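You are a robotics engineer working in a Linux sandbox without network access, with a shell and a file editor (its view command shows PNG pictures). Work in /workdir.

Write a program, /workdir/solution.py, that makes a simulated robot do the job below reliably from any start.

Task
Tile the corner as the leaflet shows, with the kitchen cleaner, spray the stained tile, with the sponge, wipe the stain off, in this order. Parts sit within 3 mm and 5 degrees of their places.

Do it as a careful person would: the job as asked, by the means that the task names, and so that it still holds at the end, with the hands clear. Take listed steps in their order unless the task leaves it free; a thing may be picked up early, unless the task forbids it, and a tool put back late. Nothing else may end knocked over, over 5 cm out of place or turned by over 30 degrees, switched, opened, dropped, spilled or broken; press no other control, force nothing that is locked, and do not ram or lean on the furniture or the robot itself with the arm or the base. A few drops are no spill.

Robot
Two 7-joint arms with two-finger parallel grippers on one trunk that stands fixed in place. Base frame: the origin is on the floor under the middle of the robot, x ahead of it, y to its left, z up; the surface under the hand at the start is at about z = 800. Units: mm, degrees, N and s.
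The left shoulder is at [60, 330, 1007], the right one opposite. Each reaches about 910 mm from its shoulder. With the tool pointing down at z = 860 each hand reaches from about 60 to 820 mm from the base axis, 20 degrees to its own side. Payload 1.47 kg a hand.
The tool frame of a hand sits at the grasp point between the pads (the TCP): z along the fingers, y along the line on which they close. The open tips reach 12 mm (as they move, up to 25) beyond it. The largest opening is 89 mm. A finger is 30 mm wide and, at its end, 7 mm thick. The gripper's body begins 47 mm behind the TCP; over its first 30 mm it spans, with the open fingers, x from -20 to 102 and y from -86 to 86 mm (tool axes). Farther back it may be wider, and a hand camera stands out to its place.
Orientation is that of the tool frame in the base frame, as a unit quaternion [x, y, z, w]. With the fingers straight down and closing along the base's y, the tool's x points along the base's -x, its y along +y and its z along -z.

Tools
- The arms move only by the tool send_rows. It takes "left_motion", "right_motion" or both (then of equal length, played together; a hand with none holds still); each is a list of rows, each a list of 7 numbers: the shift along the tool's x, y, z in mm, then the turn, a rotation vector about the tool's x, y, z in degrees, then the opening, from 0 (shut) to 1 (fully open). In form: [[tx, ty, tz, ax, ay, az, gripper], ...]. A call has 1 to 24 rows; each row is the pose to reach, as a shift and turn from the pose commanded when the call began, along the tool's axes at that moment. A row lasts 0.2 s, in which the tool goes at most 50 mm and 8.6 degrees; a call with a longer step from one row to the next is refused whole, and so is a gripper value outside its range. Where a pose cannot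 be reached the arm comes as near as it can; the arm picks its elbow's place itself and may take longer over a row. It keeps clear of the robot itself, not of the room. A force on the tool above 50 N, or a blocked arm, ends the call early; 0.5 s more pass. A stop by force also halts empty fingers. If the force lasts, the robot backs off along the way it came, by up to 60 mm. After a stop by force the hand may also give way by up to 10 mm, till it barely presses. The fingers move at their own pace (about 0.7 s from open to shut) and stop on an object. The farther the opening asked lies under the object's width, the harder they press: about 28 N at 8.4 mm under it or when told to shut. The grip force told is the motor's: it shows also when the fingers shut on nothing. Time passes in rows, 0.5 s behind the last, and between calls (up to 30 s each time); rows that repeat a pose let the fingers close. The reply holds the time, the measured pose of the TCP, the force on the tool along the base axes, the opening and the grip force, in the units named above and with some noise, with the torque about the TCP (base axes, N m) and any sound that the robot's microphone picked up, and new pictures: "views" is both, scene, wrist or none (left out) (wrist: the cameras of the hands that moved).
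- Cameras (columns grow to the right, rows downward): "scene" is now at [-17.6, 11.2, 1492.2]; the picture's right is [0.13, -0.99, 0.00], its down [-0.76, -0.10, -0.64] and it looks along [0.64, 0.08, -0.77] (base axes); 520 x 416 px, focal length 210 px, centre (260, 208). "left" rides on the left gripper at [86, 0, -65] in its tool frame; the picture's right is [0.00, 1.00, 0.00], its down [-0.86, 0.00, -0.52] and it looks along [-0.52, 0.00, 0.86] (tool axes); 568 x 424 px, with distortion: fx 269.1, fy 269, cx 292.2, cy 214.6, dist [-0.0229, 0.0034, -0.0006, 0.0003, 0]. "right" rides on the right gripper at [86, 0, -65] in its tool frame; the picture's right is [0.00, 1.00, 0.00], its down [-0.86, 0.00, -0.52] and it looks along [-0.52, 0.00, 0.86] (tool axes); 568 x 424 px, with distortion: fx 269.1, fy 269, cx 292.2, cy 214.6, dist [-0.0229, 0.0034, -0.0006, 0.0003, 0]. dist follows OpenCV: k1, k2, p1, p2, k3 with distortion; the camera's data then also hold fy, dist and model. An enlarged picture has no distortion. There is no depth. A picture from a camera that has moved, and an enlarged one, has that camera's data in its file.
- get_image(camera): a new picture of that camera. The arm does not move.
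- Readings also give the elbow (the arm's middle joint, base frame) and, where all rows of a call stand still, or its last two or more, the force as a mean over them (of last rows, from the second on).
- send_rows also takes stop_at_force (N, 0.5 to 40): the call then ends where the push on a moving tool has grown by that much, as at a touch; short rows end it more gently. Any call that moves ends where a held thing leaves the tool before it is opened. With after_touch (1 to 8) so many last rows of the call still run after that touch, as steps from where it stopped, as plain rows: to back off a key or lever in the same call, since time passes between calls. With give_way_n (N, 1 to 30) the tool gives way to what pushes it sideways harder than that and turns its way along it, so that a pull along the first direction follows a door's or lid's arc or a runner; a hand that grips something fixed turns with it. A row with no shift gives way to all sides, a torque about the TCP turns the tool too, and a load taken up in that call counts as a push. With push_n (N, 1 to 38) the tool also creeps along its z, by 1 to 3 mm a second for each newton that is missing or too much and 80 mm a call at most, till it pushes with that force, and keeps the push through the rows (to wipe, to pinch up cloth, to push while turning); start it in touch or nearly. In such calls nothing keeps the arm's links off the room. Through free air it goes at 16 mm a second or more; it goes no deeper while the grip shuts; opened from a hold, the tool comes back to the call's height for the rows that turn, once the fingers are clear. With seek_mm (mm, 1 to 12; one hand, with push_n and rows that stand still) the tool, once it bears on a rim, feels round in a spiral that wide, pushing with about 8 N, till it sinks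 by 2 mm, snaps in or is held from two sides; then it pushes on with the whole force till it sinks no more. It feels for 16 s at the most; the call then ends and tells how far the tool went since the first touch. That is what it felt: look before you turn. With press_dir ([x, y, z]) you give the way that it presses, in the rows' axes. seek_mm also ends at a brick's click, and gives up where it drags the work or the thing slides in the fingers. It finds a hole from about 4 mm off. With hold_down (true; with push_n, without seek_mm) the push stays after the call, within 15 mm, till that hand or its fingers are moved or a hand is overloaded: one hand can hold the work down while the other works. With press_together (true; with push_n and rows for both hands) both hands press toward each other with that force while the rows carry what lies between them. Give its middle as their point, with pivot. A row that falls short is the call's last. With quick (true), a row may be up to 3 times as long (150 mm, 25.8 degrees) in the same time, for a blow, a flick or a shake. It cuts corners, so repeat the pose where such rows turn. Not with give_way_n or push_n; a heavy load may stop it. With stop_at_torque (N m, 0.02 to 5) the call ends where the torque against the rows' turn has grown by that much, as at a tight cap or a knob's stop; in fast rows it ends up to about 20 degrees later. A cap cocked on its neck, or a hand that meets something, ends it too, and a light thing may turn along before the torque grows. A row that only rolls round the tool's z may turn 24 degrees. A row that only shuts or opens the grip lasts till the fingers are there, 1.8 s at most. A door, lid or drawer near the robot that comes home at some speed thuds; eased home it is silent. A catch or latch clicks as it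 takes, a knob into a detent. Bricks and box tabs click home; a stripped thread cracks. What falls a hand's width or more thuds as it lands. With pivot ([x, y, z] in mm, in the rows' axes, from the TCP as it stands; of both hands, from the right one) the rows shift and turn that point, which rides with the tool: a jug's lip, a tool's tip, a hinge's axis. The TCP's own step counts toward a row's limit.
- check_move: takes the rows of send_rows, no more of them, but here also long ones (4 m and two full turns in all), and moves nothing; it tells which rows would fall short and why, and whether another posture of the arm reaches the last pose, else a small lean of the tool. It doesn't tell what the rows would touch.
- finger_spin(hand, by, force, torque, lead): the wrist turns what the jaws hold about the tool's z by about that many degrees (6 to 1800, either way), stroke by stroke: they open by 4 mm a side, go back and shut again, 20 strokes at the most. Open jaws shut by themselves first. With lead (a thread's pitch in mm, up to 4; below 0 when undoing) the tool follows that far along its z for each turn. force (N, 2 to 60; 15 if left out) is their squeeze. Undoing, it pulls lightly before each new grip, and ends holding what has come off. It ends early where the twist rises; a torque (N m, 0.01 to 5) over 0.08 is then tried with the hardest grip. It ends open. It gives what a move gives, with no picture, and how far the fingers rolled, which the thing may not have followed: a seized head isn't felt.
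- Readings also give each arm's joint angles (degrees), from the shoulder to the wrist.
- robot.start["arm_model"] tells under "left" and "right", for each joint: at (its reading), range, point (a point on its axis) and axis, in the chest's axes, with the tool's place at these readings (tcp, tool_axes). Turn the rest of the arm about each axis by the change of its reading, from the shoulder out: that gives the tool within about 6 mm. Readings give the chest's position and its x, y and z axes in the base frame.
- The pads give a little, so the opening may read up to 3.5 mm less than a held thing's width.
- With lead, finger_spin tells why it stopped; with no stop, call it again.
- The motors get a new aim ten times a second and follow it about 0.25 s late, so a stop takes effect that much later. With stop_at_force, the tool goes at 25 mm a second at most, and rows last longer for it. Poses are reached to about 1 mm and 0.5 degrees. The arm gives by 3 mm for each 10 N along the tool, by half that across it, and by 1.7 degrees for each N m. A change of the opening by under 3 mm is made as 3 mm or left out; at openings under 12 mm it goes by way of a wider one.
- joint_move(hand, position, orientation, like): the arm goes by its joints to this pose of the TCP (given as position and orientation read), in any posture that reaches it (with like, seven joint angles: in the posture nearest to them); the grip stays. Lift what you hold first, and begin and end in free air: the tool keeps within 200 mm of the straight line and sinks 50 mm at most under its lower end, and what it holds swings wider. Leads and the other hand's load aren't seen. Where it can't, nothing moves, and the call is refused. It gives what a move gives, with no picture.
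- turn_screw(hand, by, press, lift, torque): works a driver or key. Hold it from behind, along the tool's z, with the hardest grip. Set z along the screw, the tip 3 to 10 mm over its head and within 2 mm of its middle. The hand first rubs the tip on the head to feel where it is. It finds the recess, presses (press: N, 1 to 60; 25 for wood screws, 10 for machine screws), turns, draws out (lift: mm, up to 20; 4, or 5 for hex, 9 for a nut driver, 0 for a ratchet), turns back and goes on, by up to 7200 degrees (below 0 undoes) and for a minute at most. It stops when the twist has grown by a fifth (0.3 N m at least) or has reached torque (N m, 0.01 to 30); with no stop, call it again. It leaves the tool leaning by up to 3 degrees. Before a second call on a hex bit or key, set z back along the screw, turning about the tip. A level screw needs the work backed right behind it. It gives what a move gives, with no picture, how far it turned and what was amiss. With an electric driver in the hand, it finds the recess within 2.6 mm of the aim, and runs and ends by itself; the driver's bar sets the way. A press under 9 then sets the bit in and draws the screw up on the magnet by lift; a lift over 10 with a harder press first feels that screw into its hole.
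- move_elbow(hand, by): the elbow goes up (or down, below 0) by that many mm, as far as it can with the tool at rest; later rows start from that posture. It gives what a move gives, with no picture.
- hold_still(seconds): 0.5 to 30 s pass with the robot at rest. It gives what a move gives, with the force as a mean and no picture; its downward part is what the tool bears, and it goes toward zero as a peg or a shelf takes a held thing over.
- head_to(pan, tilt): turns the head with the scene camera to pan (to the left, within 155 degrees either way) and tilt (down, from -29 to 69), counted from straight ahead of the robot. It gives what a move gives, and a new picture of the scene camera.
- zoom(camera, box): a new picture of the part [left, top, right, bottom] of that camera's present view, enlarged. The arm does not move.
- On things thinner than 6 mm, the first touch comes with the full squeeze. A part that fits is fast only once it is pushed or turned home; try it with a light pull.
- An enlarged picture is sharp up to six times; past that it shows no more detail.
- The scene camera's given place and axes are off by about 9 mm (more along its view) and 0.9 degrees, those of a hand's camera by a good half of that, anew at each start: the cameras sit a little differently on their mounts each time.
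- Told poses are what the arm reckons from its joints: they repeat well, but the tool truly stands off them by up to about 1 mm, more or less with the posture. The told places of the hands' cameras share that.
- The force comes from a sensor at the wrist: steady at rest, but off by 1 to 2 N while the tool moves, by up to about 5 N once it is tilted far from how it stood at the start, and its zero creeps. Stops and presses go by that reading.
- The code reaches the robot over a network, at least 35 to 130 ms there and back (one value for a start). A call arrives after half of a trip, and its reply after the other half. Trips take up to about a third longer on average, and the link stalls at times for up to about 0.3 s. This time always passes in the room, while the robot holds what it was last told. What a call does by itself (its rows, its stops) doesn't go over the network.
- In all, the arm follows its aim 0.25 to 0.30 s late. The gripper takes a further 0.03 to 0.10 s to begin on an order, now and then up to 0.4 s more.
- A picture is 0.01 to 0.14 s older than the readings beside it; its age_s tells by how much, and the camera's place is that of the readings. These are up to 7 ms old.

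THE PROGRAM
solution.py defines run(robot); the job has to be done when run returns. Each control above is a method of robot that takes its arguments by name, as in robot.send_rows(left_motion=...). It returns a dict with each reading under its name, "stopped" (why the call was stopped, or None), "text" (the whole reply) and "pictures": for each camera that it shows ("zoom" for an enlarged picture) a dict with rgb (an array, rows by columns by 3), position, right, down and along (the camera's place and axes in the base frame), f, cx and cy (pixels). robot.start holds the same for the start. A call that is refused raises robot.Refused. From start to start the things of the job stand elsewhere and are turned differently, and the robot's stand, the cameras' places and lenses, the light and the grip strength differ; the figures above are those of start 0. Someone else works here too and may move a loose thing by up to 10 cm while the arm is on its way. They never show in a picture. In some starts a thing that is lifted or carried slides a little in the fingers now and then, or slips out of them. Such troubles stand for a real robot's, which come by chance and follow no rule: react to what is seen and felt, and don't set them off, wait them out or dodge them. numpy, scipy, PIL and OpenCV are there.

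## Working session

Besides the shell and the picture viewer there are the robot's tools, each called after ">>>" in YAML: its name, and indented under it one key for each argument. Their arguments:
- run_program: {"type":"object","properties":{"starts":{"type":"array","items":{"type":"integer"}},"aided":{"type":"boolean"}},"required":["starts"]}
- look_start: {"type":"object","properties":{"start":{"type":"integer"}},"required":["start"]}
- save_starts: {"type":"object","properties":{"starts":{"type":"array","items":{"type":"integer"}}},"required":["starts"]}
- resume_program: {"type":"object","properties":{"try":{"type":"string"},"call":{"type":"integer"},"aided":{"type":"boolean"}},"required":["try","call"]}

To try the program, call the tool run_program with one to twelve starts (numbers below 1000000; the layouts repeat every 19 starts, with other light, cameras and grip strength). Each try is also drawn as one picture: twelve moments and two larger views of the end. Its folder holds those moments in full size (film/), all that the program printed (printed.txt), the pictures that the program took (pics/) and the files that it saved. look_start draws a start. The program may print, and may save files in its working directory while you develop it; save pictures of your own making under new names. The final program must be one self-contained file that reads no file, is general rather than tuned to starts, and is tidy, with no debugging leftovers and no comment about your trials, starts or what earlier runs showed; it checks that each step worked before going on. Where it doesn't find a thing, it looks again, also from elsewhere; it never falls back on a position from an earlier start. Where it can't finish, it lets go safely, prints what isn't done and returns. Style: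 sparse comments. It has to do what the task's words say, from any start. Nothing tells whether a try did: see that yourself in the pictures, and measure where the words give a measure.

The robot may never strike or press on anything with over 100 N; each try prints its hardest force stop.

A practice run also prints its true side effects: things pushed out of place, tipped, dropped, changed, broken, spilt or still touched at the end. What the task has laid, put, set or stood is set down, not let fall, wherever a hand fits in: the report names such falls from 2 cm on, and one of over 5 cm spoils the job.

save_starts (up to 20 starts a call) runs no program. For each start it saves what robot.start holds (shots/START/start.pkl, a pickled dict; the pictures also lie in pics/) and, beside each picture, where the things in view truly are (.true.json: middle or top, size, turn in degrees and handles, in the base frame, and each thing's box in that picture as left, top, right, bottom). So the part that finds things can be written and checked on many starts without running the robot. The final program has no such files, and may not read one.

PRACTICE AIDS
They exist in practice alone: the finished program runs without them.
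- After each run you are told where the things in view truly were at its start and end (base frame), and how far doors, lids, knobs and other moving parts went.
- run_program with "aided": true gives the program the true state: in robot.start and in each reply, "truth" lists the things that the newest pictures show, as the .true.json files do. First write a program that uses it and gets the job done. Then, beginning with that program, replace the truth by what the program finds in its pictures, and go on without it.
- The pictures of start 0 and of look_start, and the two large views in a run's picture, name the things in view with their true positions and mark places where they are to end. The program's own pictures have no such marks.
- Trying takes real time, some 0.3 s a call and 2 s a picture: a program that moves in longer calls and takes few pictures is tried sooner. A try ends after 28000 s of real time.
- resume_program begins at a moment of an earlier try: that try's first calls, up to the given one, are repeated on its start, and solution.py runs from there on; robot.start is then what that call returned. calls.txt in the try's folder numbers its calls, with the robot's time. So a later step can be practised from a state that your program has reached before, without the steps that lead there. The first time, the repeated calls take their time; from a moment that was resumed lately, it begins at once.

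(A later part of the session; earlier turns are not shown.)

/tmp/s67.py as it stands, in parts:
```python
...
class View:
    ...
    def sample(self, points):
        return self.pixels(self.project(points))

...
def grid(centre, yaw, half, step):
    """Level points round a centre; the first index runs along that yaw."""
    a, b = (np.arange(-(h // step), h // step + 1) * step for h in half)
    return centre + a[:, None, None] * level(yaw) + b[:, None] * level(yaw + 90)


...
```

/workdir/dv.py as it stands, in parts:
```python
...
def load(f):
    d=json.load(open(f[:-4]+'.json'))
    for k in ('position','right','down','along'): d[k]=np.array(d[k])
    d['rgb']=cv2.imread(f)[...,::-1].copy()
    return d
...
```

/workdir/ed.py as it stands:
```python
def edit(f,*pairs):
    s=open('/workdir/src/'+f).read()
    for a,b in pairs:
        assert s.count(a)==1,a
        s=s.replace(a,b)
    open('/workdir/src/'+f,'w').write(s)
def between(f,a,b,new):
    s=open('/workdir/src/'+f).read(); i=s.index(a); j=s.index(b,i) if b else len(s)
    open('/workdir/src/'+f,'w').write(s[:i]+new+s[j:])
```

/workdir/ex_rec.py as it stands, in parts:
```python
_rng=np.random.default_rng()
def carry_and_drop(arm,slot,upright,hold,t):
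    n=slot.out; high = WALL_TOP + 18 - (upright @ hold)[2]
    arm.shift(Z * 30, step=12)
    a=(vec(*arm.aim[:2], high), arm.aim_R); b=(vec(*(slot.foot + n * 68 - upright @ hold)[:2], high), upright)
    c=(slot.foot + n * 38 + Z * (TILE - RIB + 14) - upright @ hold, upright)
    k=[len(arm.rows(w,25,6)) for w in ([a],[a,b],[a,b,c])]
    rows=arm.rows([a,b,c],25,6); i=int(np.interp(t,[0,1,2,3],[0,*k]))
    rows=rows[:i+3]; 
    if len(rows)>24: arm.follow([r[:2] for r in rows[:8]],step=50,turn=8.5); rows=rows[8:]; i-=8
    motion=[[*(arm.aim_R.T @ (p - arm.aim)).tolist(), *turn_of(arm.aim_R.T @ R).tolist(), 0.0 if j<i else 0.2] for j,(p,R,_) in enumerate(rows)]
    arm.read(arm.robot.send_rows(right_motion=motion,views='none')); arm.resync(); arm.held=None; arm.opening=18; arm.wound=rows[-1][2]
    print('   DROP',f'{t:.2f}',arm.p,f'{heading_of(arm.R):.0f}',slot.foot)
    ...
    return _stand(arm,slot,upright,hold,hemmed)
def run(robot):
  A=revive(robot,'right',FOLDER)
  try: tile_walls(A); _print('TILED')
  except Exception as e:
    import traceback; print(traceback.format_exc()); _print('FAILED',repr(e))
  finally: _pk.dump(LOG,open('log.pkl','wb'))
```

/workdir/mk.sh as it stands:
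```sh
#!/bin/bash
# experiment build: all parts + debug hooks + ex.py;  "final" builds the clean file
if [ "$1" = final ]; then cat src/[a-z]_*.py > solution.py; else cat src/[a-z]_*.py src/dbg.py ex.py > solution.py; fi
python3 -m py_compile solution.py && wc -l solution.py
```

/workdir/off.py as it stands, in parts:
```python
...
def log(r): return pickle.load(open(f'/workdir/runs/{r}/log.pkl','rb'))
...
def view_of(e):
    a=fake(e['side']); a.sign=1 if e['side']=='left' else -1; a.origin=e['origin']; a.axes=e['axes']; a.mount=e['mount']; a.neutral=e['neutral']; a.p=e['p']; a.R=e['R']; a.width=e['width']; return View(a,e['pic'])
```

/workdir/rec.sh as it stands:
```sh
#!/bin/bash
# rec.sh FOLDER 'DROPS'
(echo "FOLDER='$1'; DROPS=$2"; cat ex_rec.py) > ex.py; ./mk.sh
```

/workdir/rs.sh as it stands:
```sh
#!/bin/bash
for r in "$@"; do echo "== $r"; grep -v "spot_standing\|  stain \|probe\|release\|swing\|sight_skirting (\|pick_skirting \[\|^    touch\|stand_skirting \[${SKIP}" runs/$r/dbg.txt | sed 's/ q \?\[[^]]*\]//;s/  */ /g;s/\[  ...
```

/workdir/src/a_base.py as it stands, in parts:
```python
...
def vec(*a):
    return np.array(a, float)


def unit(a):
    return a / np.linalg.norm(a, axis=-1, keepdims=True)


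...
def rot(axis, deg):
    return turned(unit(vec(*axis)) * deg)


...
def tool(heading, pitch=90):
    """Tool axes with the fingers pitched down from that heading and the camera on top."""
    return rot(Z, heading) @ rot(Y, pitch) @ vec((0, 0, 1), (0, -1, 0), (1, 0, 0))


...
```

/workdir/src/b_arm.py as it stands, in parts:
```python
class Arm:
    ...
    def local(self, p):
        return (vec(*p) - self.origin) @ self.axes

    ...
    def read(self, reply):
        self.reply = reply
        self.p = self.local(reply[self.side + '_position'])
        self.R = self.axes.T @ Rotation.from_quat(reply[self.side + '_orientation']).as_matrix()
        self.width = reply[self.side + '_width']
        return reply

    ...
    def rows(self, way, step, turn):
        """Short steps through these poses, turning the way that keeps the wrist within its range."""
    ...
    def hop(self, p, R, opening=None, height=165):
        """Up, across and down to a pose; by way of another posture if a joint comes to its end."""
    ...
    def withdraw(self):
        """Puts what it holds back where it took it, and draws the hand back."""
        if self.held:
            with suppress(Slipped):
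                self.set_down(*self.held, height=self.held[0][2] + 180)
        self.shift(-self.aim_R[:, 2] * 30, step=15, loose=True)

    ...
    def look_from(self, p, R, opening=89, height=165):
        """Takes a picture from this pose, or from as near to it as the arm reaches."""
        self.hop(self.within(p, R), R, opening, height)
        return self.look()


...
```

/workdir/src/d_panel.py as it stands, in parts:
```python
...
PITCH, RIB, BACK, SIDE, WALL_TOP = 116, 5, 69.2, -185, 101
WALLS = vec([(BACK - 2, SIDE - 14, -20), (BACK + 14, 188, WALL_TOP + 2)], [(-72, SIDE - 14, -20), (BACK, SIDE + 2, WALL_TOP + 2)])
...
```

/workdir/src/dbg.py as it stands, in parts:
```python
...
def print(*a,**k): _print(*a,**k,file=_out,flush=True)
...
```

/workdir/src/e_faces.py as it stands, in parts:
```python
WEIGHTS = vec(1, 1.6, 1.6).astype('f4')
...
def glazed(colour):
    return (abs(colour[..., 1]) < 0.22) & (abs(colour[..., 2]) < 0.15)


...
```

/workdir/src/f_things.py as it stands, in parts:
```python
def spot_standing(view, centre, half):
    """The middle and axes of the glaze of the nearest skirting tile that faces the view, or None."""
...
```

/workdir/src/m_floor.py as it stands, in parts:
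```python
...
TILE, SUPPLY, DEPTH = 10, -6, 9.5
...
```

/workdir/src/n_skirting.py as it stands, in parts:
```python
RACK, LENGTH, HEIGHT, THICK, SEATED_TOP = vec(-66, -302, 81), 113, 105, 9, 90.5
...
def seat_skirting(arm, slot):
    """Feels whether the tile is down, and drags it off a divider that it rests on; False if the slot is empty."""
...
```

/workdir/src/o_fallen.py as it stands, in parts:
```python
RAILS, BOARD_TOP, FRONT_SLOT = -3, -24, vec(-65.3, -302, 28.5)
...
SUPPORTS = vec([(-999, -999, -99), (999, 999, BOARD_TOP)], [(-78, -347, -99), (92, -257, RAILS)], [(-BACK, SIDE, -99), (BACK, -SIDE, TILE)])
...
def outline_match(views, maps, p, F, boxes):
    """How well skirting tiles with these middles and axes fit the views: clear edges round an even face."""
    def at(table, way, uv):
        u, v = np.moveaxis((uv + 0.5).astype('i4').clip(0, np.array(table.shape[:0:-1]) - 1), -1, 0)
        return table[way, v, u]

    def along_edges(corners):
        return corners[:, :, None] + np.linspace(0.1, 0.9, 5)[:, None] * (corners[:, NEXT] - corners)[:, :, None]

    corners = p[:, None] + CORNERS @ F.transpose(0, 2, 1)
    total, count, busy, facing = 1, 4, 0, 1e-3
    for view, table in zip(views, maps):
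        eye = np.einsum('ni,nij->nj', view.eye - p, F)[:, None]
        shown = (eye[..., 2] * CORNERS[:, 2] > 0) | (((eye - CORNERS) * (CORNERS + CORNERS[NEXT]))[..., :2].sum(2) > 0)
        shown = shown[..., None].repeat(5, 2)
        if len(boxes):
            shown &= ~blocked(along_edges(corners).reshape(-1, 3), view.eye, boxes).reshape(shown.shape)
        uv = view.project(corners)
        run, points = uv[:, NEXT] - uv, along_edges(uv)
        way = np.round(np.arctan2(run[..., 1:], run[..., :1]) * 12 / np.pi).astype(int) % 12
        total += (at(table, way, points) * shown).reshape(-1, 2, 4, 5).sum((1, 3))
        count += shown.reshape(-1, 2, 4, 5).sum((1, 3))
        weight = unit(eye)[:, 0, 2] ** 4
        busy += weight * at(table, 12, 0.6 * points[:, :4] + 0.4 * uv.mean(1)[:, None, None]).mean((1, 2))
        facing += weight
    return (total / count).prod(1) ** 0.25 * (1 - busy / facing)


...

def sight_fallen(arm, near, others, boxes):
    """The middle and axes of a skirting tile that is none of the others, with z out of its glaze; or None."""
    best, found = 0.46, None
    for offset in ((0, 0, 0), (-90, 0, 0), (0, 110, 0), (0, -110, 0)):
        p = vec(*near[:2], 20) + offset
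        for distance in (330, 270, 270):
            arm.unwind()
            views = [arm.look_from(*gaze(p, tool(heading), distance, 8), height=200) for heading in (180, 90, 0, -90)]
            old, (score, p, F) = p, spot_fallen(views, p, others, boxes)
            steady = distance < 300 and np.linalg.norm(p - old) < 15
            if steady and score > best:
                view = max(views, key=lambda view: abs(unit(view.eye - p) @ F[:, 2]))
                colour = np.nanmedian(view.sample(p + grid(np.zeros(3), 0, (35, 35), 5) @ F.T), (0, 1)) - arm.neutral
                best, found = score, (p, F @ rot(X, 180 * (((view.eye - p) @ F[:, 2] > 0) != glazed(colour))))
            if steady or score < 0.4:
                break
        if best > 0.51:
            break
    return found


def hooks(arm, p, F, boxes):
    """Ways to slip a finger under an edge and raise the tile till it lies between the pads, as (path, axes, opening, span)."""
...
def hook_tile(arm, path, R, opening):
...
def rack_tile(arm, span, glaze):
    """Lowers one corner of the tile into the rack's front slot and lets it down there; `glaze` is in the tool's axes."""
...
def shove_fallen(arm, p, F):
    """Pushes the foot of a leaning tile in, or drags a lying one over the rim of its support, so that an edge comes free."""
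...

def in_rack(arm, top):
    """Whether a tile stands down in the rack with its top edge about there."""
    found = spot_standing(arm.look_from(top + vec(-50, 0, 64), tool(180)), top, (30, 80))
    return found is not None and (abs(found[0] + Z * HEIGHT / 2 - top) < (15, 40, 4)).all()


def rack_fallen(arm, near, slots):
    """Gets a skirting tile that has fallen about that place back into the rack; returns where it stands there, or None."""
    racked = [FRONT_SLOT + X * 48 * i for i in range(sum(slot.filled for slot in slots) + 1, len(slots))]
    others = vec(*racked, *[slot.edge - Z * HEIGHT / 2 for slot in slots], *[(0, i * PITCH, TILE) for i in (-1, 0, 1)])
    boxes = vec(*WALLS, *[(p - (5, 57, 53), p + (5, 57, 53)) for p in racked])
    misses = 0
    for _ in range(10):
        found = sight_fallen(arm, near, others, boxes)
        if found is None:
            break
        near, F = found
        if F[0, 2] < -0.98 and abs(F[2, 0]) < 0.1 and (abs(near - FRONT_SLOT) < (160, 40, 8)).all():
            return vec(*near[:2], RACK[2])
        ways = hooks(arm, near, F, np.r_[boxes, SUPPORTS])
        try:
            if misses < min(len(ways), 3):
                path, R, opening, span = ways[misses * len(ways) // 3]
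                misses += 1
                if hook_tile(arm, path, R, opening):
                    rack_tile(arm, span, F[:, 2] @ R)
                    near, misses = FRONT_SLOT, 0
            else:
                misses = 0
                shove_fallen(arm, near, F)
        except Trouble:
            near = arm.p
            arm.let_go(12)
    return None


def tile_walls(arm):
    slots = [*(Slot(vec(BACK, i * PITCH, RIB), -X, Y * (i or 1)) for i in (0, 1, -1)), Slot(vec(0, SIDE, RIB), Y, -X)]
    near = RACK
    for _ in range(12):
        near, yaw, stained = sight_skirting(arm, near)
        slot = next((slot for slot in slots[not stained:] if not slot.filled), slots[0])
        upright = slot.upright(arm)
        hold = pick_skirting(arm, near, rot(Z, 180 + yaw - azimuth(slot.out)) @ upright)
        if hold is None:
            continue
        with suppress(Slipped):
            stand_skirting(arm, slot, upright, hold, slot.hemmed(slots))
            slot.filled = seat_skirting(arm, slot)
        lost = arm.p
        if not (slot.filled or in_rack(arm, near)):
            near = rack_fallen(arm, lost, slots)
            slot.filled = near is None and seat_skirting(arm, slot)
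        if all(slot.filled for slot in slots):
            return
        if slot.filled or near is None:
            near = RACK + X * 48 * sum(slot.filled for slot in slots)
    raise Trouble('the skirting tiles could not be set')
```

View /workdir/runs/102_start296/film.png

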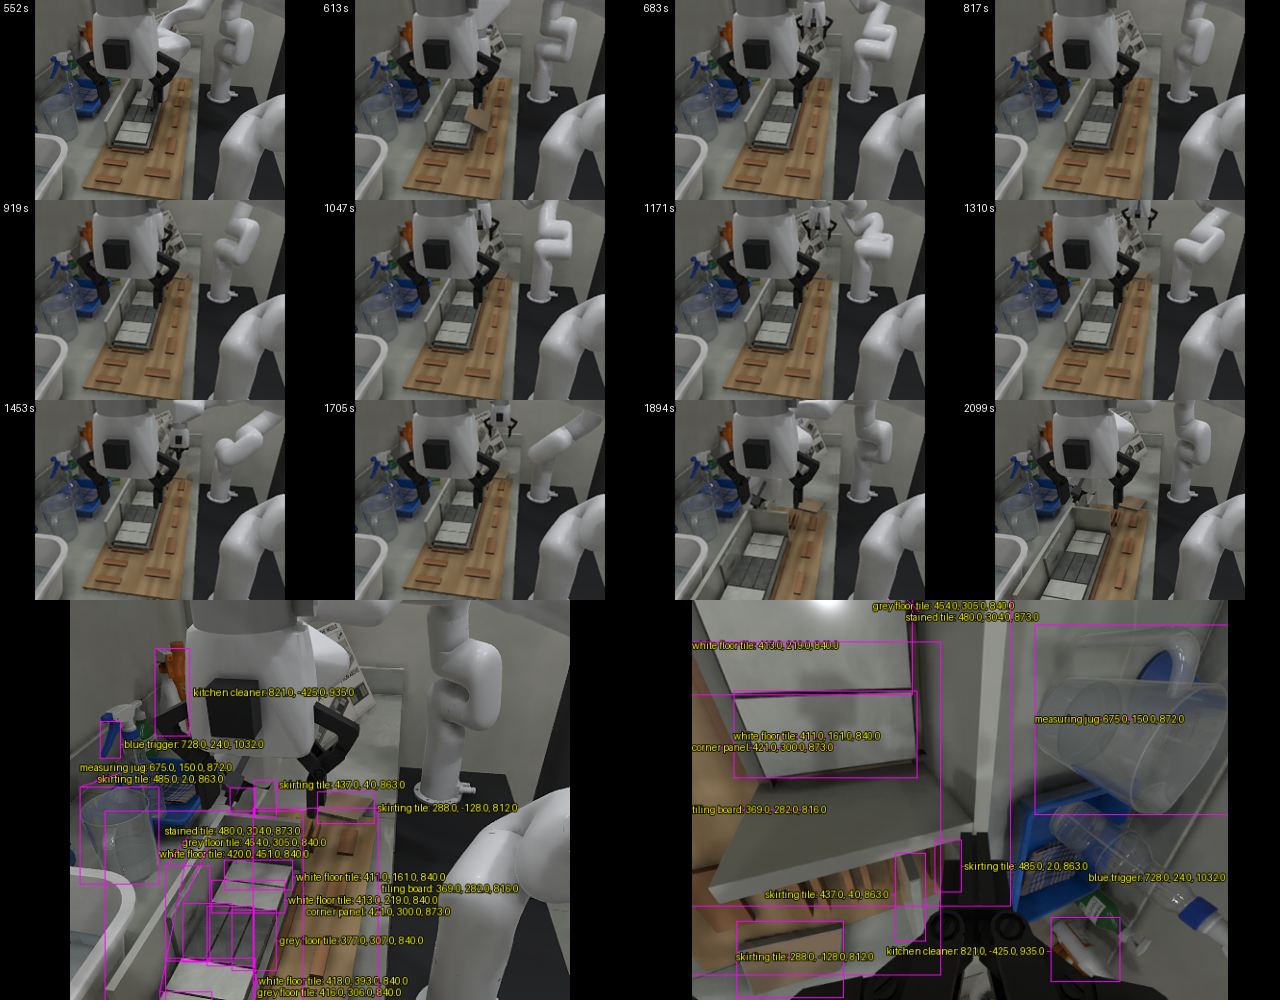

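```bash
cd /workdir && cat > t.py <<'E'
exec(open('/workdir/off.py').read())
L=log('102_start296'); rows=[]
for i in (10,11,12,13):
    v=view_of(L[i]); dy, dx = (ndimage.gaussian_filter(v.colours * WEIGHTS, (0.6, 0.6, 0), order) for order in ((1, 0, 0), (0, 1, 0)))
    g=np.linalg.norm(np.hypot(dx, dy), axis=2); im=L[i]['pic']['rgb'].copy(); o=im.copy(); o[g>0.09]=(0,255,0); o[g>0.16]=(255,0,0)
    rows.append(np.vstack([im,o]))
from PIL import Image
Image.fromarray(np.hstack(rows)).resize((1700,635)).save('v/a.png')
E
python3 t.py
```

```text
(no output)
```

View /workdir/v/a.png

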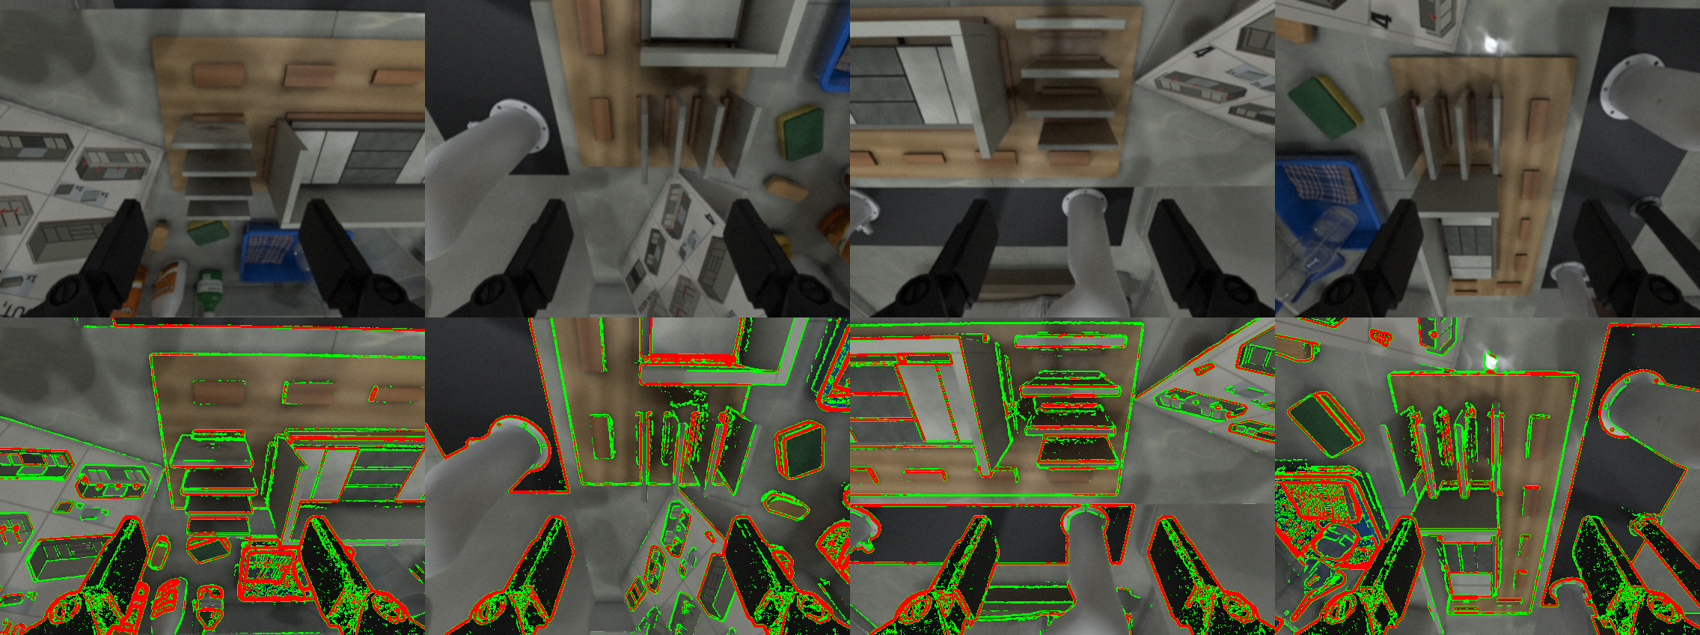

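```bash
cd /workdir && python3 - <<'E'
from ed import *
edit('o_fallen.py',("1, 4, 0, 1e-3","1, 4, 0, 0.3"))
between('o_fallen.py','def in_rack','def tile_walls','''def in_rack(arm, top):
    """Whether a tile stands down in the rack with its top edge about there and its glaze to the front."""
    view = arm.look_from(top + vec(-50, 0, 64), tool(180))
    found = spot_standing(view, top, (30, 80))
    return found is not None and (abs(found[0] + Z * HEIGHT / 2 - top) < (15, 40, 4)).all() and shows_glaze(view, *found)


def rack_fallen(arm, near, slots):
    """Gets a skirting tile that has fallen about that place back into the rack; returns where its top edge is then, or None."""
    racked = [FRONT_SLOT + X * 48 * i for i in range(sum(slot.filled for slot in slots) + 1, len(slots))]
    others = vec(*racked, *[slot.edge - Z * HEIGHT / 2 for slot in slots], *[(0, i * PITCH, TILE) for i in (-1, 0, 1)])
    boxes = vec(*WALLS, *[(p - (5, 57, 53), p + (5, 57, 53)) for p in racked])
    misses, shoves = 0, 0
    for _ in range(10):
        found = sight_fallen(arm, near, others, boxes) if shoves < 3 else None
        if found is None:
            break
        near, F = found
        top = vec(*near[:2], RACK[2])
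        if F[0, 2] < -0.98 and abs(F[2, 0]) < 0.1 and abs(near[1] - RACK[1]) < 40 and in_rack(arm, top):
            return top
        ways = hooks(arm, near, F, np.r_[boxes, SUPPORTS])
        try:
            if misses < min(len(ways), 3):
                path, R, opening, span = ways[misses * len(ways) // 3]
                misses += 1
                if hook_tile(arm, path, R, opening):
                    rack_tile(arm, span, F[:, 2] @ R)
                    if in_rack(arm, RACK):
                        return RACK
                    near, misses = RACK, 0
            else:
                misses, shoves = 0, shoves + 1
                shove_fallen(arm, near, F)
        except Trouble:
            near = arm.p
            arm.withdraw()
    return None


''')
edit('o_fallen.py',
("""                colour = np.nanmedian(view.sample(p + grid(np.zeros(3), 0, (35, 35), 5) @ F.T), (0, 1)) - arm.neutral
                best, found = score, (p, F @ rot(X, 180 * (((view.eye - p) @ F[:, 2] > 0) != glazed(colour))))
""","""                best, found = score, (p, F @ rot(X, 180 * (((view.eye - p) @ F[:, 2] > 0) != shows_glaze(view, p, F))))
"""),
("def sight_fallen(","""def shows_glaze(view, p, F):
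    return glazed(np.nanmedian(view.sample(p + grid(np.zeros(3), 0, (45, 40), 5) @ F.T), (0, 1)) - view.arm.neutral)


def sight_fallen("""),
("""            slot.filled = near is None and seat_skirting(arm, slot)
""","""            if near is None:
                arm.hop(slot.edge + slot.out * 30 + Z * 80, upright, 0, 200)
                slot.filled = seat_skirting(arm, slot)
"""))
E
cat > t.py <<'E'
exec(open('/workdir/off.py').read())
for f in ('m_floor','n_skirting','o_fallen'): exec(open(f'/workdir/src/{f}.py').read())
for r in sorted(glob.glob('runs/091_*'))[:8]+['runs/100_start296']:
    o=[]
    for e in log(r[5:]):
        if e['tag']=='sight_skirting':
            v=view_of(e); top=vec(e['p'][0]+50,e['p'][1],81); f=spot_standing(v,top,(30,80))
            if f: 
                p,F=f; o.append(f"z{p[2]:.0f} {np.nanmedian(v.sample(p + grid(np.zeros(3), 0, (45, 40), 5) @ F.T), (0, 1))[1:] - v.arm.neutral[1:]}")
            else: o.append('None')
    print(r,*o)
for r,I in (('102_start296',(6,7,8,9,10,11,12,13,53,54,55,56)),):
    L=log(r)
    for i in I:
        v=view_of(L[i]); p,F={0:(vec(-72,12,4),rot(Y,-30)),1:(vec(-65.6,-312,28),rot(Y,90)),2:(vec(-112,-433,-23),rot(X,9))}[(i>9)+(i>20)]
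        print(i,np.nanmedian(v.sample(p + grid(np.zeros(3), 0, (40, 40), 5) @ F.T), (0, 1)) - v.arm.neutral, round(unit(v.eye-p)@F[:,2],2))
E
python3 t.py
```

```text
runs/091_start280 z26 [0.13 0.01] z26 [0.14 0.01] z26 [0.12 0.01] z26 [0.08 0.  ]
runs/091_start291 z26 [0.15 0.01] z26 [0.14 0.01] z26 [0.14 0.01] z26 [0.13 0.01] z26 [0.1 0. ]
runs/091_start292 z26 [0.13 0.  ] z26 [0.12 0.01] z26 [0.12 0.01] z26 [0.1  0.01]
runs/091_start293 z26 [0.17 0.01] z26 [0.12 0.01] z26 [ 0.06 -0.  ] z26 [ 0.05 -0.  ]
runs/091_start294 z25 [0.19 0.01] z25 [0.13 0.01] z25 [ 0.04 -0.  ] None z25 [ 0.04 -0.  ] z25 [ 0.04 -0.  ] None None None None None None
runs/091_start295 z26 [ 0.1 -0. ] z26 [0.13 0.  ] z25 [0.12 0.  ] z25 [0.09 0.  ]
runs/091_start296 z27 [ 0.1 -0. ] z26 [0.13 0.  ] z26 [0.12 0.01] z26 [0.1 0. ]
runs/091_start297 z25 [ 0.09 -0.  ] z25 [0.13 0.  ] z25 [0.13 0.  ] z25 [0.12 0.  ] z25 [0.09 0.  ]
runs/100_start296 z26 [ 0.11 -0.  ] z26 [0.1 0. ] z26 [0.13 0.  ] z25 [0.11 0.01] z27 [0.13 0.  ] z27 [ 0.09 -0.  ] z25 [0.06 0.01] z26 [0.11 0.01] z25 [0.05 0.01] z25 [0.11 0.  ]
6 [ 0.25  0.3  -0.  ] 0.99
7 [ 0.15  0.3  -0.  ] 0.8
8 [ 0.12  0.3  -0.  ] 0.6
9 [ 0.24  0.3  -0.  ] 0.79
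10 [-0.23  0.13  0.  ] -0.4
11 [-0.04 -0.01  0.01] -0.01
12 [-0.88  0.43  0.03] 0.4
13 [ 0.27 -0.05 -0.01] 0.01
53 [ 0.21  0.3  -0.  ] 0.91
54 [0.08 0.3  0.  ] 0.85
55 [0.1 0.3 0. ] 0.9
56 [0.19 0.3  0.  ] 0.97
```

```bash
cd /workdir && python3 - <<'E'
from ed import *
edit('o_fallen.py',("found[0] + Z * HEIGHT / 2 - top) < (15, 40, 4))","found[0] + Z * HEIGHT / 2 - top) < (15, 40, 5))"))
s=open('ex_rec.py').read()
s=s.replace("a=(vec(*arm.aim[:2], high), arm.aim_R);","a=(vec(*arm.aim[:2], high)+X*_rng.choice([-1,1])*_rng.uniform(4,9), arm.aim_R);")
s=s.replace("def run(robot):","""_rf=rack_fallen
def rack_fallen(*a):
    r=_rf(*a)
    if r is None: raise RuntimeError('not recovered')
    return r
def run(robot):""")
open('ex_rec.py','w').write(s)
E
./rec.sh 091_start296 '[(0.5,0.95),(0.5,0.95),(0.5,0.95),(0.5,0.95)]'
```

```text
1896 solution.py
```

>>> resume_program:
  try: "091_start296"
  call: 290
  aided: true

```text
start 296: the program ran to its end; ended at 2254 s after 647 calls; force stops 0; side effects: none; picture: runs/103_start296/film.png
truly, at the start (base frame, mm): white floor tile middle [285.0, 285.0, 824.0], turned 0.0 degrees; white floor tile middle [258.0, 155.0, 824.0], turned -90.0 degrees; white floor tile middle [258.0, -139.0, 824.0], turned -90.0 degrees; white floor tile middle [258.0, -286.0, 824.0], turned -90.0 degrees; grey floor tile middle [432.0, 265.0, 824.0], turned 0.0 degrees; grey floor tile middle [432.0, 335.0, 824.0], turned 0.0 degrees; grey floor tile middle [258.0, 8.0, 824.0], turned -90.0 degrees; skirting tile middle [479.0, -286.0, 863.0], turned -90.0 degrees; stained tile middle [335.0, -286.0, 863.0], turned -90.0 degrees; skirting tile middle [383.0, -286.0, 863.0], turned -90.0 degrees; skirting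 tile middle [431.0, -286.0, 863.0], turned -90.0 degrees; kitchen cleaner middle [821.0, -425.0, 935.0], turned -46.0 degrees; sponge middle [630.0, -310.0, 816.0]; corner panel middle [406.0, 10.0, 873.0], turned -90.0 degrees; tiling board middle [355.0, -10.0, 816.0], turned -90.0 degrees; blue nozzle middle [728.0, 23.0, 1068.0], turned to 0.0 degrees (shut 0.0, open 90.0)
truly, at the end (base frame, mm): white floor tile middle [401.0, 161.0, 840.0], turned 180.0 degrees; white floor tile middle [401.0, 103.0, 840.0], turned 180.0 degrees; white floor tile middle [400.0, -129.0, 840.0], turned 0.0 degrees; white floor tile middle [400.0, -71.0, 840.0], turned 0.0 degrees; grey floor tile middle [439.0, 16.0, 840.0], turned -90.0 degrees; grey floor tile middle [400.0, 16.0, 840.0], turned -90.0 degrees; grey floor tile middle [362.0, 16.0, 840.0], turned -90.0 degrees; skirting tile middle [479.0, -286.0, 863.0], turned -90.0 degrees; stained tile middle [465.0, 16.0, 873.0], turned -90.0 degrees; skirting tile middle [465.0, 132.0, 873.0], turned -90.0 degrees; skirting tile middle [380.0, -277.0, 837.0], turned -89.0 degrees; kitchen cleaner middle [821.0, -425.0, 935.0], turned -46.0 degrees; sponge middle [630.0, -310.0, 816.0]; tiling leaflet middle [420.0, -625.0, 933.0], turned -110.0 degrees; tiling board middle [355.0, -10.0, 816.0], turned -90.0 degrees; corner panel middle [406.0, 10.0, 873.0], turned -90.0 degrees
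truly, parts that move: blue nozzle turns from 0 (shut) to 90 (open) degrees: 0 at the start, 0 to 0 on the way, 0 at the end; blue trigger turns from 0 (shut) to 30 (open) degrees: -0 at the start, -0 to -0 on the way, -0 at the end; kitchen cleaner trigger turns from 0 (shut) to 20 (open) degrees: -0 at the start, -0 to -0 on the way, -0 at the end
FAILED RuntimeError('not recovered')
```

```bash
cd /workdir && SKIP='\|spot_fallen' W=230 ./rs.sh 103_start296 | grep -v "^ *File\|^ *[~^]*$" | head -70
```

```text
== 103_start296
 DROP 0.58 [-60.6 -300.9 237.4] 90 [69.2 0. 5. ]
 in_rack False
 sight_fallen [-118.4 -301.1 -3.1] slope 172 face 4 long 90/1 TRUE [-119.6 -301.8 -4.1] y-90.0 t100 #10
 hooks 4
 feel False -0.4 hook_tile False from [-121.3 -351.5 16.8] n14 dir [1.1 5.7 -8.1] open 46 end [-140.3 -358.1 162. ] w 45.5 t655.1
 sight_fallen [-118.9 -293.9 -2.8] slope 172 face 7 long 90/1 TRUE [-120.6 -293.8 -5.1] y-90.0 t100 #18
 hooks 4
 feel False -1.2 hook_tile False from [-121.9 -242.6 18.2] n14 dir [1.1 -5.7 -8.1] open 44 end [-142.1 -236.1 160.8] w 44.1 t748.3
 sight_fallen [-122.9 -300.3 -3.4] slope 168 face -3 long -89/1 TRUE [-122.6 -300.8 -5.1] y-89.0 t100 #26
 hooks 4
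 feel True -1.0 hook_tile False from [-126.9 -353.9 19.9] n14 dir [1.6 5.8 -8. ] open 40 end [-155.4 -358.6 159.1] w 39.9 t831.9
 sight_fallen [-123.5 -298.9 -2.7] slope 167 face 2 long -89/-0 TRUE [-123.6 -298.8 -5.1] y-89.0 t100 #34
 hooks 4
 shove_fallen [-124.6 -331.2 63.2] t913.7
 sight_fallen [-123.7 -298.7 -3.7] slope 169 face -2 long -89/1 TRUE [-123.6 -298.8 -5.1] y-89.0 t100 #42
 hooks 4
 feel False 0.6 hook_tile False from [-126.9 -349.8 16.7] n14 dir [1.5 5.8 -8. ] open 45 end [-154.9 -355.4 158.6] w 44.8 t1001.3
 sight_fallen [-126.4 -284.9 -3.8] slope 168 face 6 long -90/-1 TRUE [-126.6 -284.8 -6.1] y-90.0 t100 #50
 hooks 4
 feel False -0.2 hook_tile False from [-130.7 -233.3 17.1] n14 dir [1.6 -5.7 -8. ] open 44 end [-159.3 -227.1 158. ] w 43.8 t1094.4
 sight_fallen [-132.2 -294.1 -10.4] slope 178 face 4 long 90/0 TRUE [-131.6 -294.8 -12.1] y-90.0 t90 #58
 hooks 3
 feel False 0.1 hook_tile True from [-132.9 -347.1 12.6] n14 dir [0.3 5.7 -8.2] open 41 end [-135. -306. 91.2] w 9.1 t1178.2
 rack_tile (113 [-0. -0.6 0.8]) [-65.8 -406.1 80.8] t1199.9
 in_rack True
 rack_fallen [-66. -302. 81.]
 seat_skirting True
 DROP 0.82 [-22.1 -252.6 236.5] 90 [69.2 116. 5. ]
 in_rack False
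 sight_fallen [4.5 -302. 40.7] slope 63 face -180 long -90/-0 TRUE [5.4 -301.9 40.9] y-90.0 t28 #70
 hooks 6
 feel False -1.9 hook_tile False from [34.9 -302.4 108.6] n2 dir [-4.6 0. -8.9] open 21 end [75.5 -303. 177.6] w 20.6 t1349.3
 sight_fallen [4.8 -302.1 40.8] slope 63 face -180 long -90/0 TRUE [5.4 -302.9 40.9] y-90.0 t28 #78
 hooks 6
 feel False -0.7 hook_tile True from [30.8 -301.8 109. ] n4 dir [-3.1 -0. -9.5] open 22 end [20.8 -302.4 113.9] w 8.0 t1419.9
 rack_tile RAISED Slipped('the right hand lost what it held') [20. -302.8 136.2] 1420.9
 sight_fallen [5.5 -302. 42.3] slope 62 face 180 long -90/-0 TRUE [5.4 -301.9 40.9] y-90.0 t28 #86
 hooks 6
 feel False 0.1 hook_tile False from [23. -302.2 108.4] n8 dir [0. 0. -10.] open 25 end [-19. -302. 193.2] w 24.8 t1496.5
 sight_fallen [5.2 -301.9 42.1] slope 63 face -180 long -90/-1 TRUE [5.4 -301.9 40.9] y-90.0 t28 #94
 hooks 6
 shove_fallen [-47.1 -301.1 56.2] t1566.6
 sight_fallen [5. -301.9 41.7] slope 62 face -180 long -90/0 TRUE [5.4 -301.9 40.9] y-90.0 t28 #102
 hooks 6
 feel False -1.1 hook_tile False from [36. -301.5 109.4] n2 dir [-4.7 -0.1 -8.8] open 21 end [77.4 -300.3 177.5] w 20.6 t1640.2
 sight_fallen [4.6 -301.8 40.4] slope 63 face 180 long -90/0 TRUE [5.4 -301.9 40.9] y-90.0 t28 #110
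 hooks 2
 feel False -0.5 hook_tile False from [21.9 -301.4 106.6] n8 dir [-0. -0.1 -10. ] open 25 end [-20.8 -301.4 191.6] w 24.8 t1719.2
 sight_fallen [-17.9 -302.3 27.2] slope 90 face 180 long -90/-1 TRUE [-17.6 -302.9 27.9] y-90.0 t0 #118
 in_rack True
 rack_fallen [-17.9 -302.3 81. ]
 seat_skirting True
 DROP 0.61 [32.5 -278.9 236.2] 90 [69.2 -116. 5. ]
 in_rack False
 sight_fallen [-20.6 -301.8 3.8] slope 180 face 76 long 90/0 TRUE [-20.6 -301.9 1.9] y-90.0 t90 #130
 hooks 1
 feel False 0.3 hook_tile False from [-20.8 -354.7 26.6] n14 dir [0. 5.7 -8.2] open 41 end [-21.2 -359. 170.7] w 41.6 t1929.5
 sight_fallen [-20.5 -299.9 4.1] slope 180 face -12 long 90/-0 TRUE [-20.6 -299.9 1.9] y-90.0 t90 #138
 hooks 0
 shove_fallen [-19.5 -330.5 69. ] t2009.0
 sight_fallen [-20.5 -300.3 3.6] slope 179 face 128 long 90/1 TRUE [-20.6 -299.9 1.9] y-90.0 t90 #146
 hooks 0
 shove_fallen [-21.5 -330. 68.6] t2089.5
 sight_fallen [-20.9 -300.3 3.9] slope 179 face 40 long 90/0 TRUE [-20.6 -300.9 1.9] y-90.0 t90 #154
 hooks 1
 feel False 0.5 hook_tile False from [-21.4 -353.1 26.6] n14 dir [0.1 5.7 -8.2] open 41 end [-22.5 -357. 170.6] w 41.3 t2175.2
 sight_fallen [-20.9 -292.9 4.2] slope 179 face 40 long -89/-1 TRUE [-20.6 -292.9 1.9] y-89.0 t90 #162
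 hooks 0
 shove_fallen [-20.4 -330.5 70. ] t2254.1
```

```bash
cd /workdir && grep -n "^" runs/103_start296/calls.txt | awk '($2>612&&$2<640)||($2>1325&&$2<1342)||($2>1900&&$2<1922)' | cut -d: -f2 | tr '\n' ';'; cat > t.py <<'E'
exec(open('/workdir/off.py').read())
L=log('103_start296')
from PIL import Image
im=[L[i]['pic']['rgb'] for i in (6,7,8,9,126,127,128,129)]
Image.fromarray(np.vstack([np.hstack(im[:4]),np.hstack(im[4:])])).resize((1800,672)).save('v/a.png')
a=view_of(L[6]).arm
for t in L[9]['truth']:
    if 'leaflet' in t['name'] or 'board' in t['name']: print(t, a.local(t['centre']))
E
python3 t.py
```

```text
319 614.1 s send_rows;320 615.0 s send_rows;321 615.0 s get_image;322 618.1 s send_rows;323 618.9 s send_rows;324 618.9 s get_image;325 638.2 s send_rows;326 639.6 s send_rows;591 1337.1 s send_rows;592 1338.1 s send_rows;593 1339.0 s send_rows;594 1340.2 s send_rows;808 1913.0 s send_rows;809 1914.4 s send_rows;810 1915.6 s send_rows;811 1919.0 s send_rows;{'name': 'tiling board', 'centre': [355.0, -10.0, 816.0], 'size': [760.0, 300.0, 33.0], 'yaw': -90.0, 'tilt': 0, 'foot_top_z': [800.0, 833.0]} [-45.27 -25.86 -19.12]
{'name': 'tiling leaflet', 'centre': [419.0, -625.0, 933.0], 'size': [420.0, 193.0, 265.0], 'yaw': -110.0, 'tilt': 0, 'foot_top_z': [800.0, 1065.0]} [  18.01 -640.94   97.88]
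```

View /workdir/v/a.png

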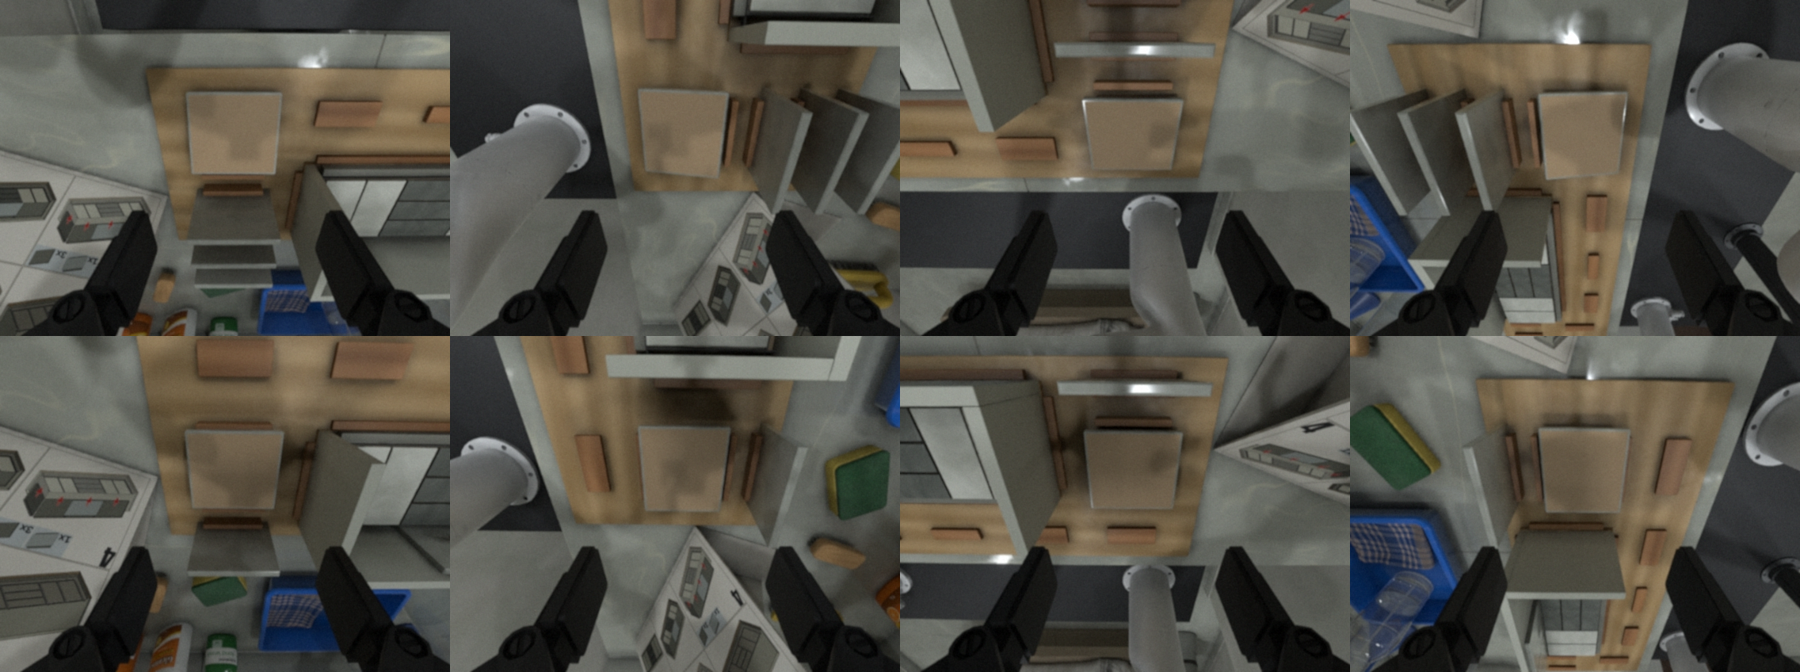

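```bash
cd /workdir && cat kin.py | head -50; python3 - <<'E'
import pickle,numpy as np
s=pickle.load(open('shots/10/start.pkl','rb')); print(s['arm_model']['right']['range'])
import glob
for r in ('103_start296','102_start296','100_start296'):
    for l in open(f'runs/{r}/dbg.txt'):
        if 'hook_tile' in l or 'rack_tile' in l: print(l[l.find('_tile')-4:].strip()[:190])
E
```

```text
import numpy as np,pickle
from scipy.spatial.transform import Rotation as Rot
def axrot(a,t):
    K=np.array([[0,-a[2],a[1]],[a[2],0,-a[0]],[-a[1],a[0],0]])
    return np.eye(3)+np.sin(t)*K+(1-np.cos(t))*K@K
class Kin:
    def __init__(s,start,side):
        m=start['arm_model'][side]; C=np.array(start['chest axes']).T; o=np.array(start['chest position'])
        s.q0=np.array(m['at']); s.lim=np.array(m['range']); s.pt=np.array(m['point'])@C.T+o
        s.ax=np.array(m['axis'])@C.T; s.ax/=np.linalg.norm(s.ax,axis=1)[:,None]
        s.tcp=C@m['tcp']+o; s.R=Rot.from_matrix(C@np.array(m['tool_axes']).T).as_matrix()
    def fk(s,q):
        R=np.eye(3); t=np.zeros(3); P=[];A=[]
        for p,a,d in zip(s.pt,s.ax,np.radians(q-s.q0)):
            P.append(R@p+t); A.append(R@a); M=axrot(a,d); t=t+R@(p-M@p); R=R@M
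        return R@s.tcp+t,R@s.R,np.array(P),np.array(A)
    def ik(s,p,R,q,it=60):
        q=np.array(q,float)
        for _ in range(it):
            t,Q,P,A=s.fk(q)
            e=np.r_[p-t,200*Rot.from_matrix(R@Q.T).as_rotvec()]
            if np.linalg.norm(e)<.3: return q
            J=np.hstack([np.cross(A,t-P),200*A]).T
            d=np.degrees(J.T@np.linalg.solve(J@J.T+100*np.eye(6),e))
            q=np.clip(q+d*min(1,20/abs(d).max()),s.lim[:,0]+4,s.lim[:,1]-4)
        return None
[[-175.0, 175.0], [-116.0, 118.0], [-175.0, 175.0], [-3.0, 181.0], [-175.0, 175.0], [-95.0, 178.0], [-175.0, 175.0]]
hook_tile False from [-121.3 -351.5   16.8] n14 dir [ 1.1  5.7 -8.1] open 46 end [-140.3 -358.1  162. ] w 45.5 q[16,-72,-42,157,-5,82,-3] t655.1
hook_tile False from [-121.9 -242.6   18.2] n14 dir [ 1.1 -5.7 -8.1] open 44 end [-142.1 -236.1  160.8] w 44.1 q[60,-32,-3,144,-25,96,-117] t748.3
hook_tile False from [-126.9 -353.9   19.9] n14 dir [ 1.6  5.8 -8. ] open 40 end [-155.4 -358.6  159.1] w 39.9 q[13,-79,-42,160,-6,84,-6] t831.9
hook_tile False from [-126.9 -349.8   16.7] n14 dir [ 1.5  5.8 -8. ] open 45 end [-154.9 -355.4  158.6] w 44.8 q[23,-88,-47,160,-15,87,6] t1001.3
hook_tile False from [-130.7 -233.3   17.1] n14 dir [ 1.6 -5.7 -8. ] open 44 end [-159.3 -227.1  158. ] w 43.8 q[60,-34,1,145,-24,96,-111] t1094.4
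hook_tile True from [-132.9 -347.1   12.6] n14 dir [ 0.3  5.7 -8.2] open 41 end [-135.  -306.    91.2] w 9.1 q[44,-100,-64,165,-38,85,-147] t1178.2
rack_tile (113 [-0.  -0.6  0.8]) [ -65.8 -406.1   80.8] q[51,-66,-96,138,-2,79,-109] t1199.9
hook_tile False from [  34.9 -302.4  108.6] n2 dir [-4.6  0.  -8.9] open 21 end [  75.5 -303.   177.6] w 20.6 q[19,12,-16,93,5,102,-88] t1349.3
hook_tile True from [  30.8 -301.8  109. ] n4 dir [-3.1 -0.  -9.5] open 22 end [  20.8 -302.4  113.9] w 8.0 q[16,-5,-10,123,1,79,-84] t1419.9
rack_tile RAISED Slipped('the right hand lost what it held') [  20.  -302.8  136.2] q [16, -6, -10, 121, 1, 83, -84] 1420.9
hook_tile False from [  23.  -302.2  108.4] n8 dir [  0.   0. -10.] open 25 end [ -19.  -302.   193.2] w 24.8 q[23,-31,-12,135,-6,76,-76] t1496.5
hook_tile False from [  36.  -301.5  109.4] n2 dir [-4.7 -0.1 -8.8] open 21 end [  77.4 -300.3  177.5] w 20.6 q[127,-34,-103,91,-21,108,-62] t1640.2
hook_tile False from [  21.9 -301.4  106.6] n8 dir [ -0.   -0.1 -10. ] open 25 end [ -20.8 -301.4  191.6] w 24.8 q[-1,-31,7,135,3,76,-85] t1719.2
hook_tile False from [ -20.8 -354.7   26.6] n14 dir [ 0.   5.7 -8.2] open 41 end [ -21.2 -359.   170.7] w 41.6 q[30,-35,-46,138,10,74,-12] t1929.5
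hook_tile False from [ -21.4 -353.1   26.6] n14 dir [ 0.1  5.7 -8.2] open 41 end [ -22.5 -357.   170.6] w 41.3 q[51,-56,-59,138,-11,74,9] t2175.2
hook_tile True from [-33.5  11.   42.1] n11 dir [-3.1  0.  -9.5] open 36 end [-84.5  10.4  84. ] w 9.1 q[70,7,-24,116,17,71,-50] t653.4
rack_tile (105 [-0.   0.8  0.6]) [ -66.1 -298.1  142.1] q[19,-39,-5,149,-8,71,108] t676.5
hook_tile True from [  1.7  11.2 130. ] n2 dir [  0.   -0.2 -10. ] open 21 end [  2.4  12.2 131. ] w 9.1 q[39,6,8,110,-2,65,-43] t643.5
rack_tile (105 [ 0. -1.  0.]) [ -65.7 -296.9  149.3] q[27,-40,-11,147,-12,73,-68] t660.2
hook_tile True from [ -10.1 -288.1  126.2] n2 dir [  0.   0. -10.] open 21 end [ -10.9 -288.2  126. ] w 9.1 q[91,-66,-58,138,-51,91,-32] t1349.6
rack_tile (113 [ 0. -1. -0.]) [ -64.7 -406.3   79.7] q[50,-96,-92,136,-24,86,-85] t1367.0
```

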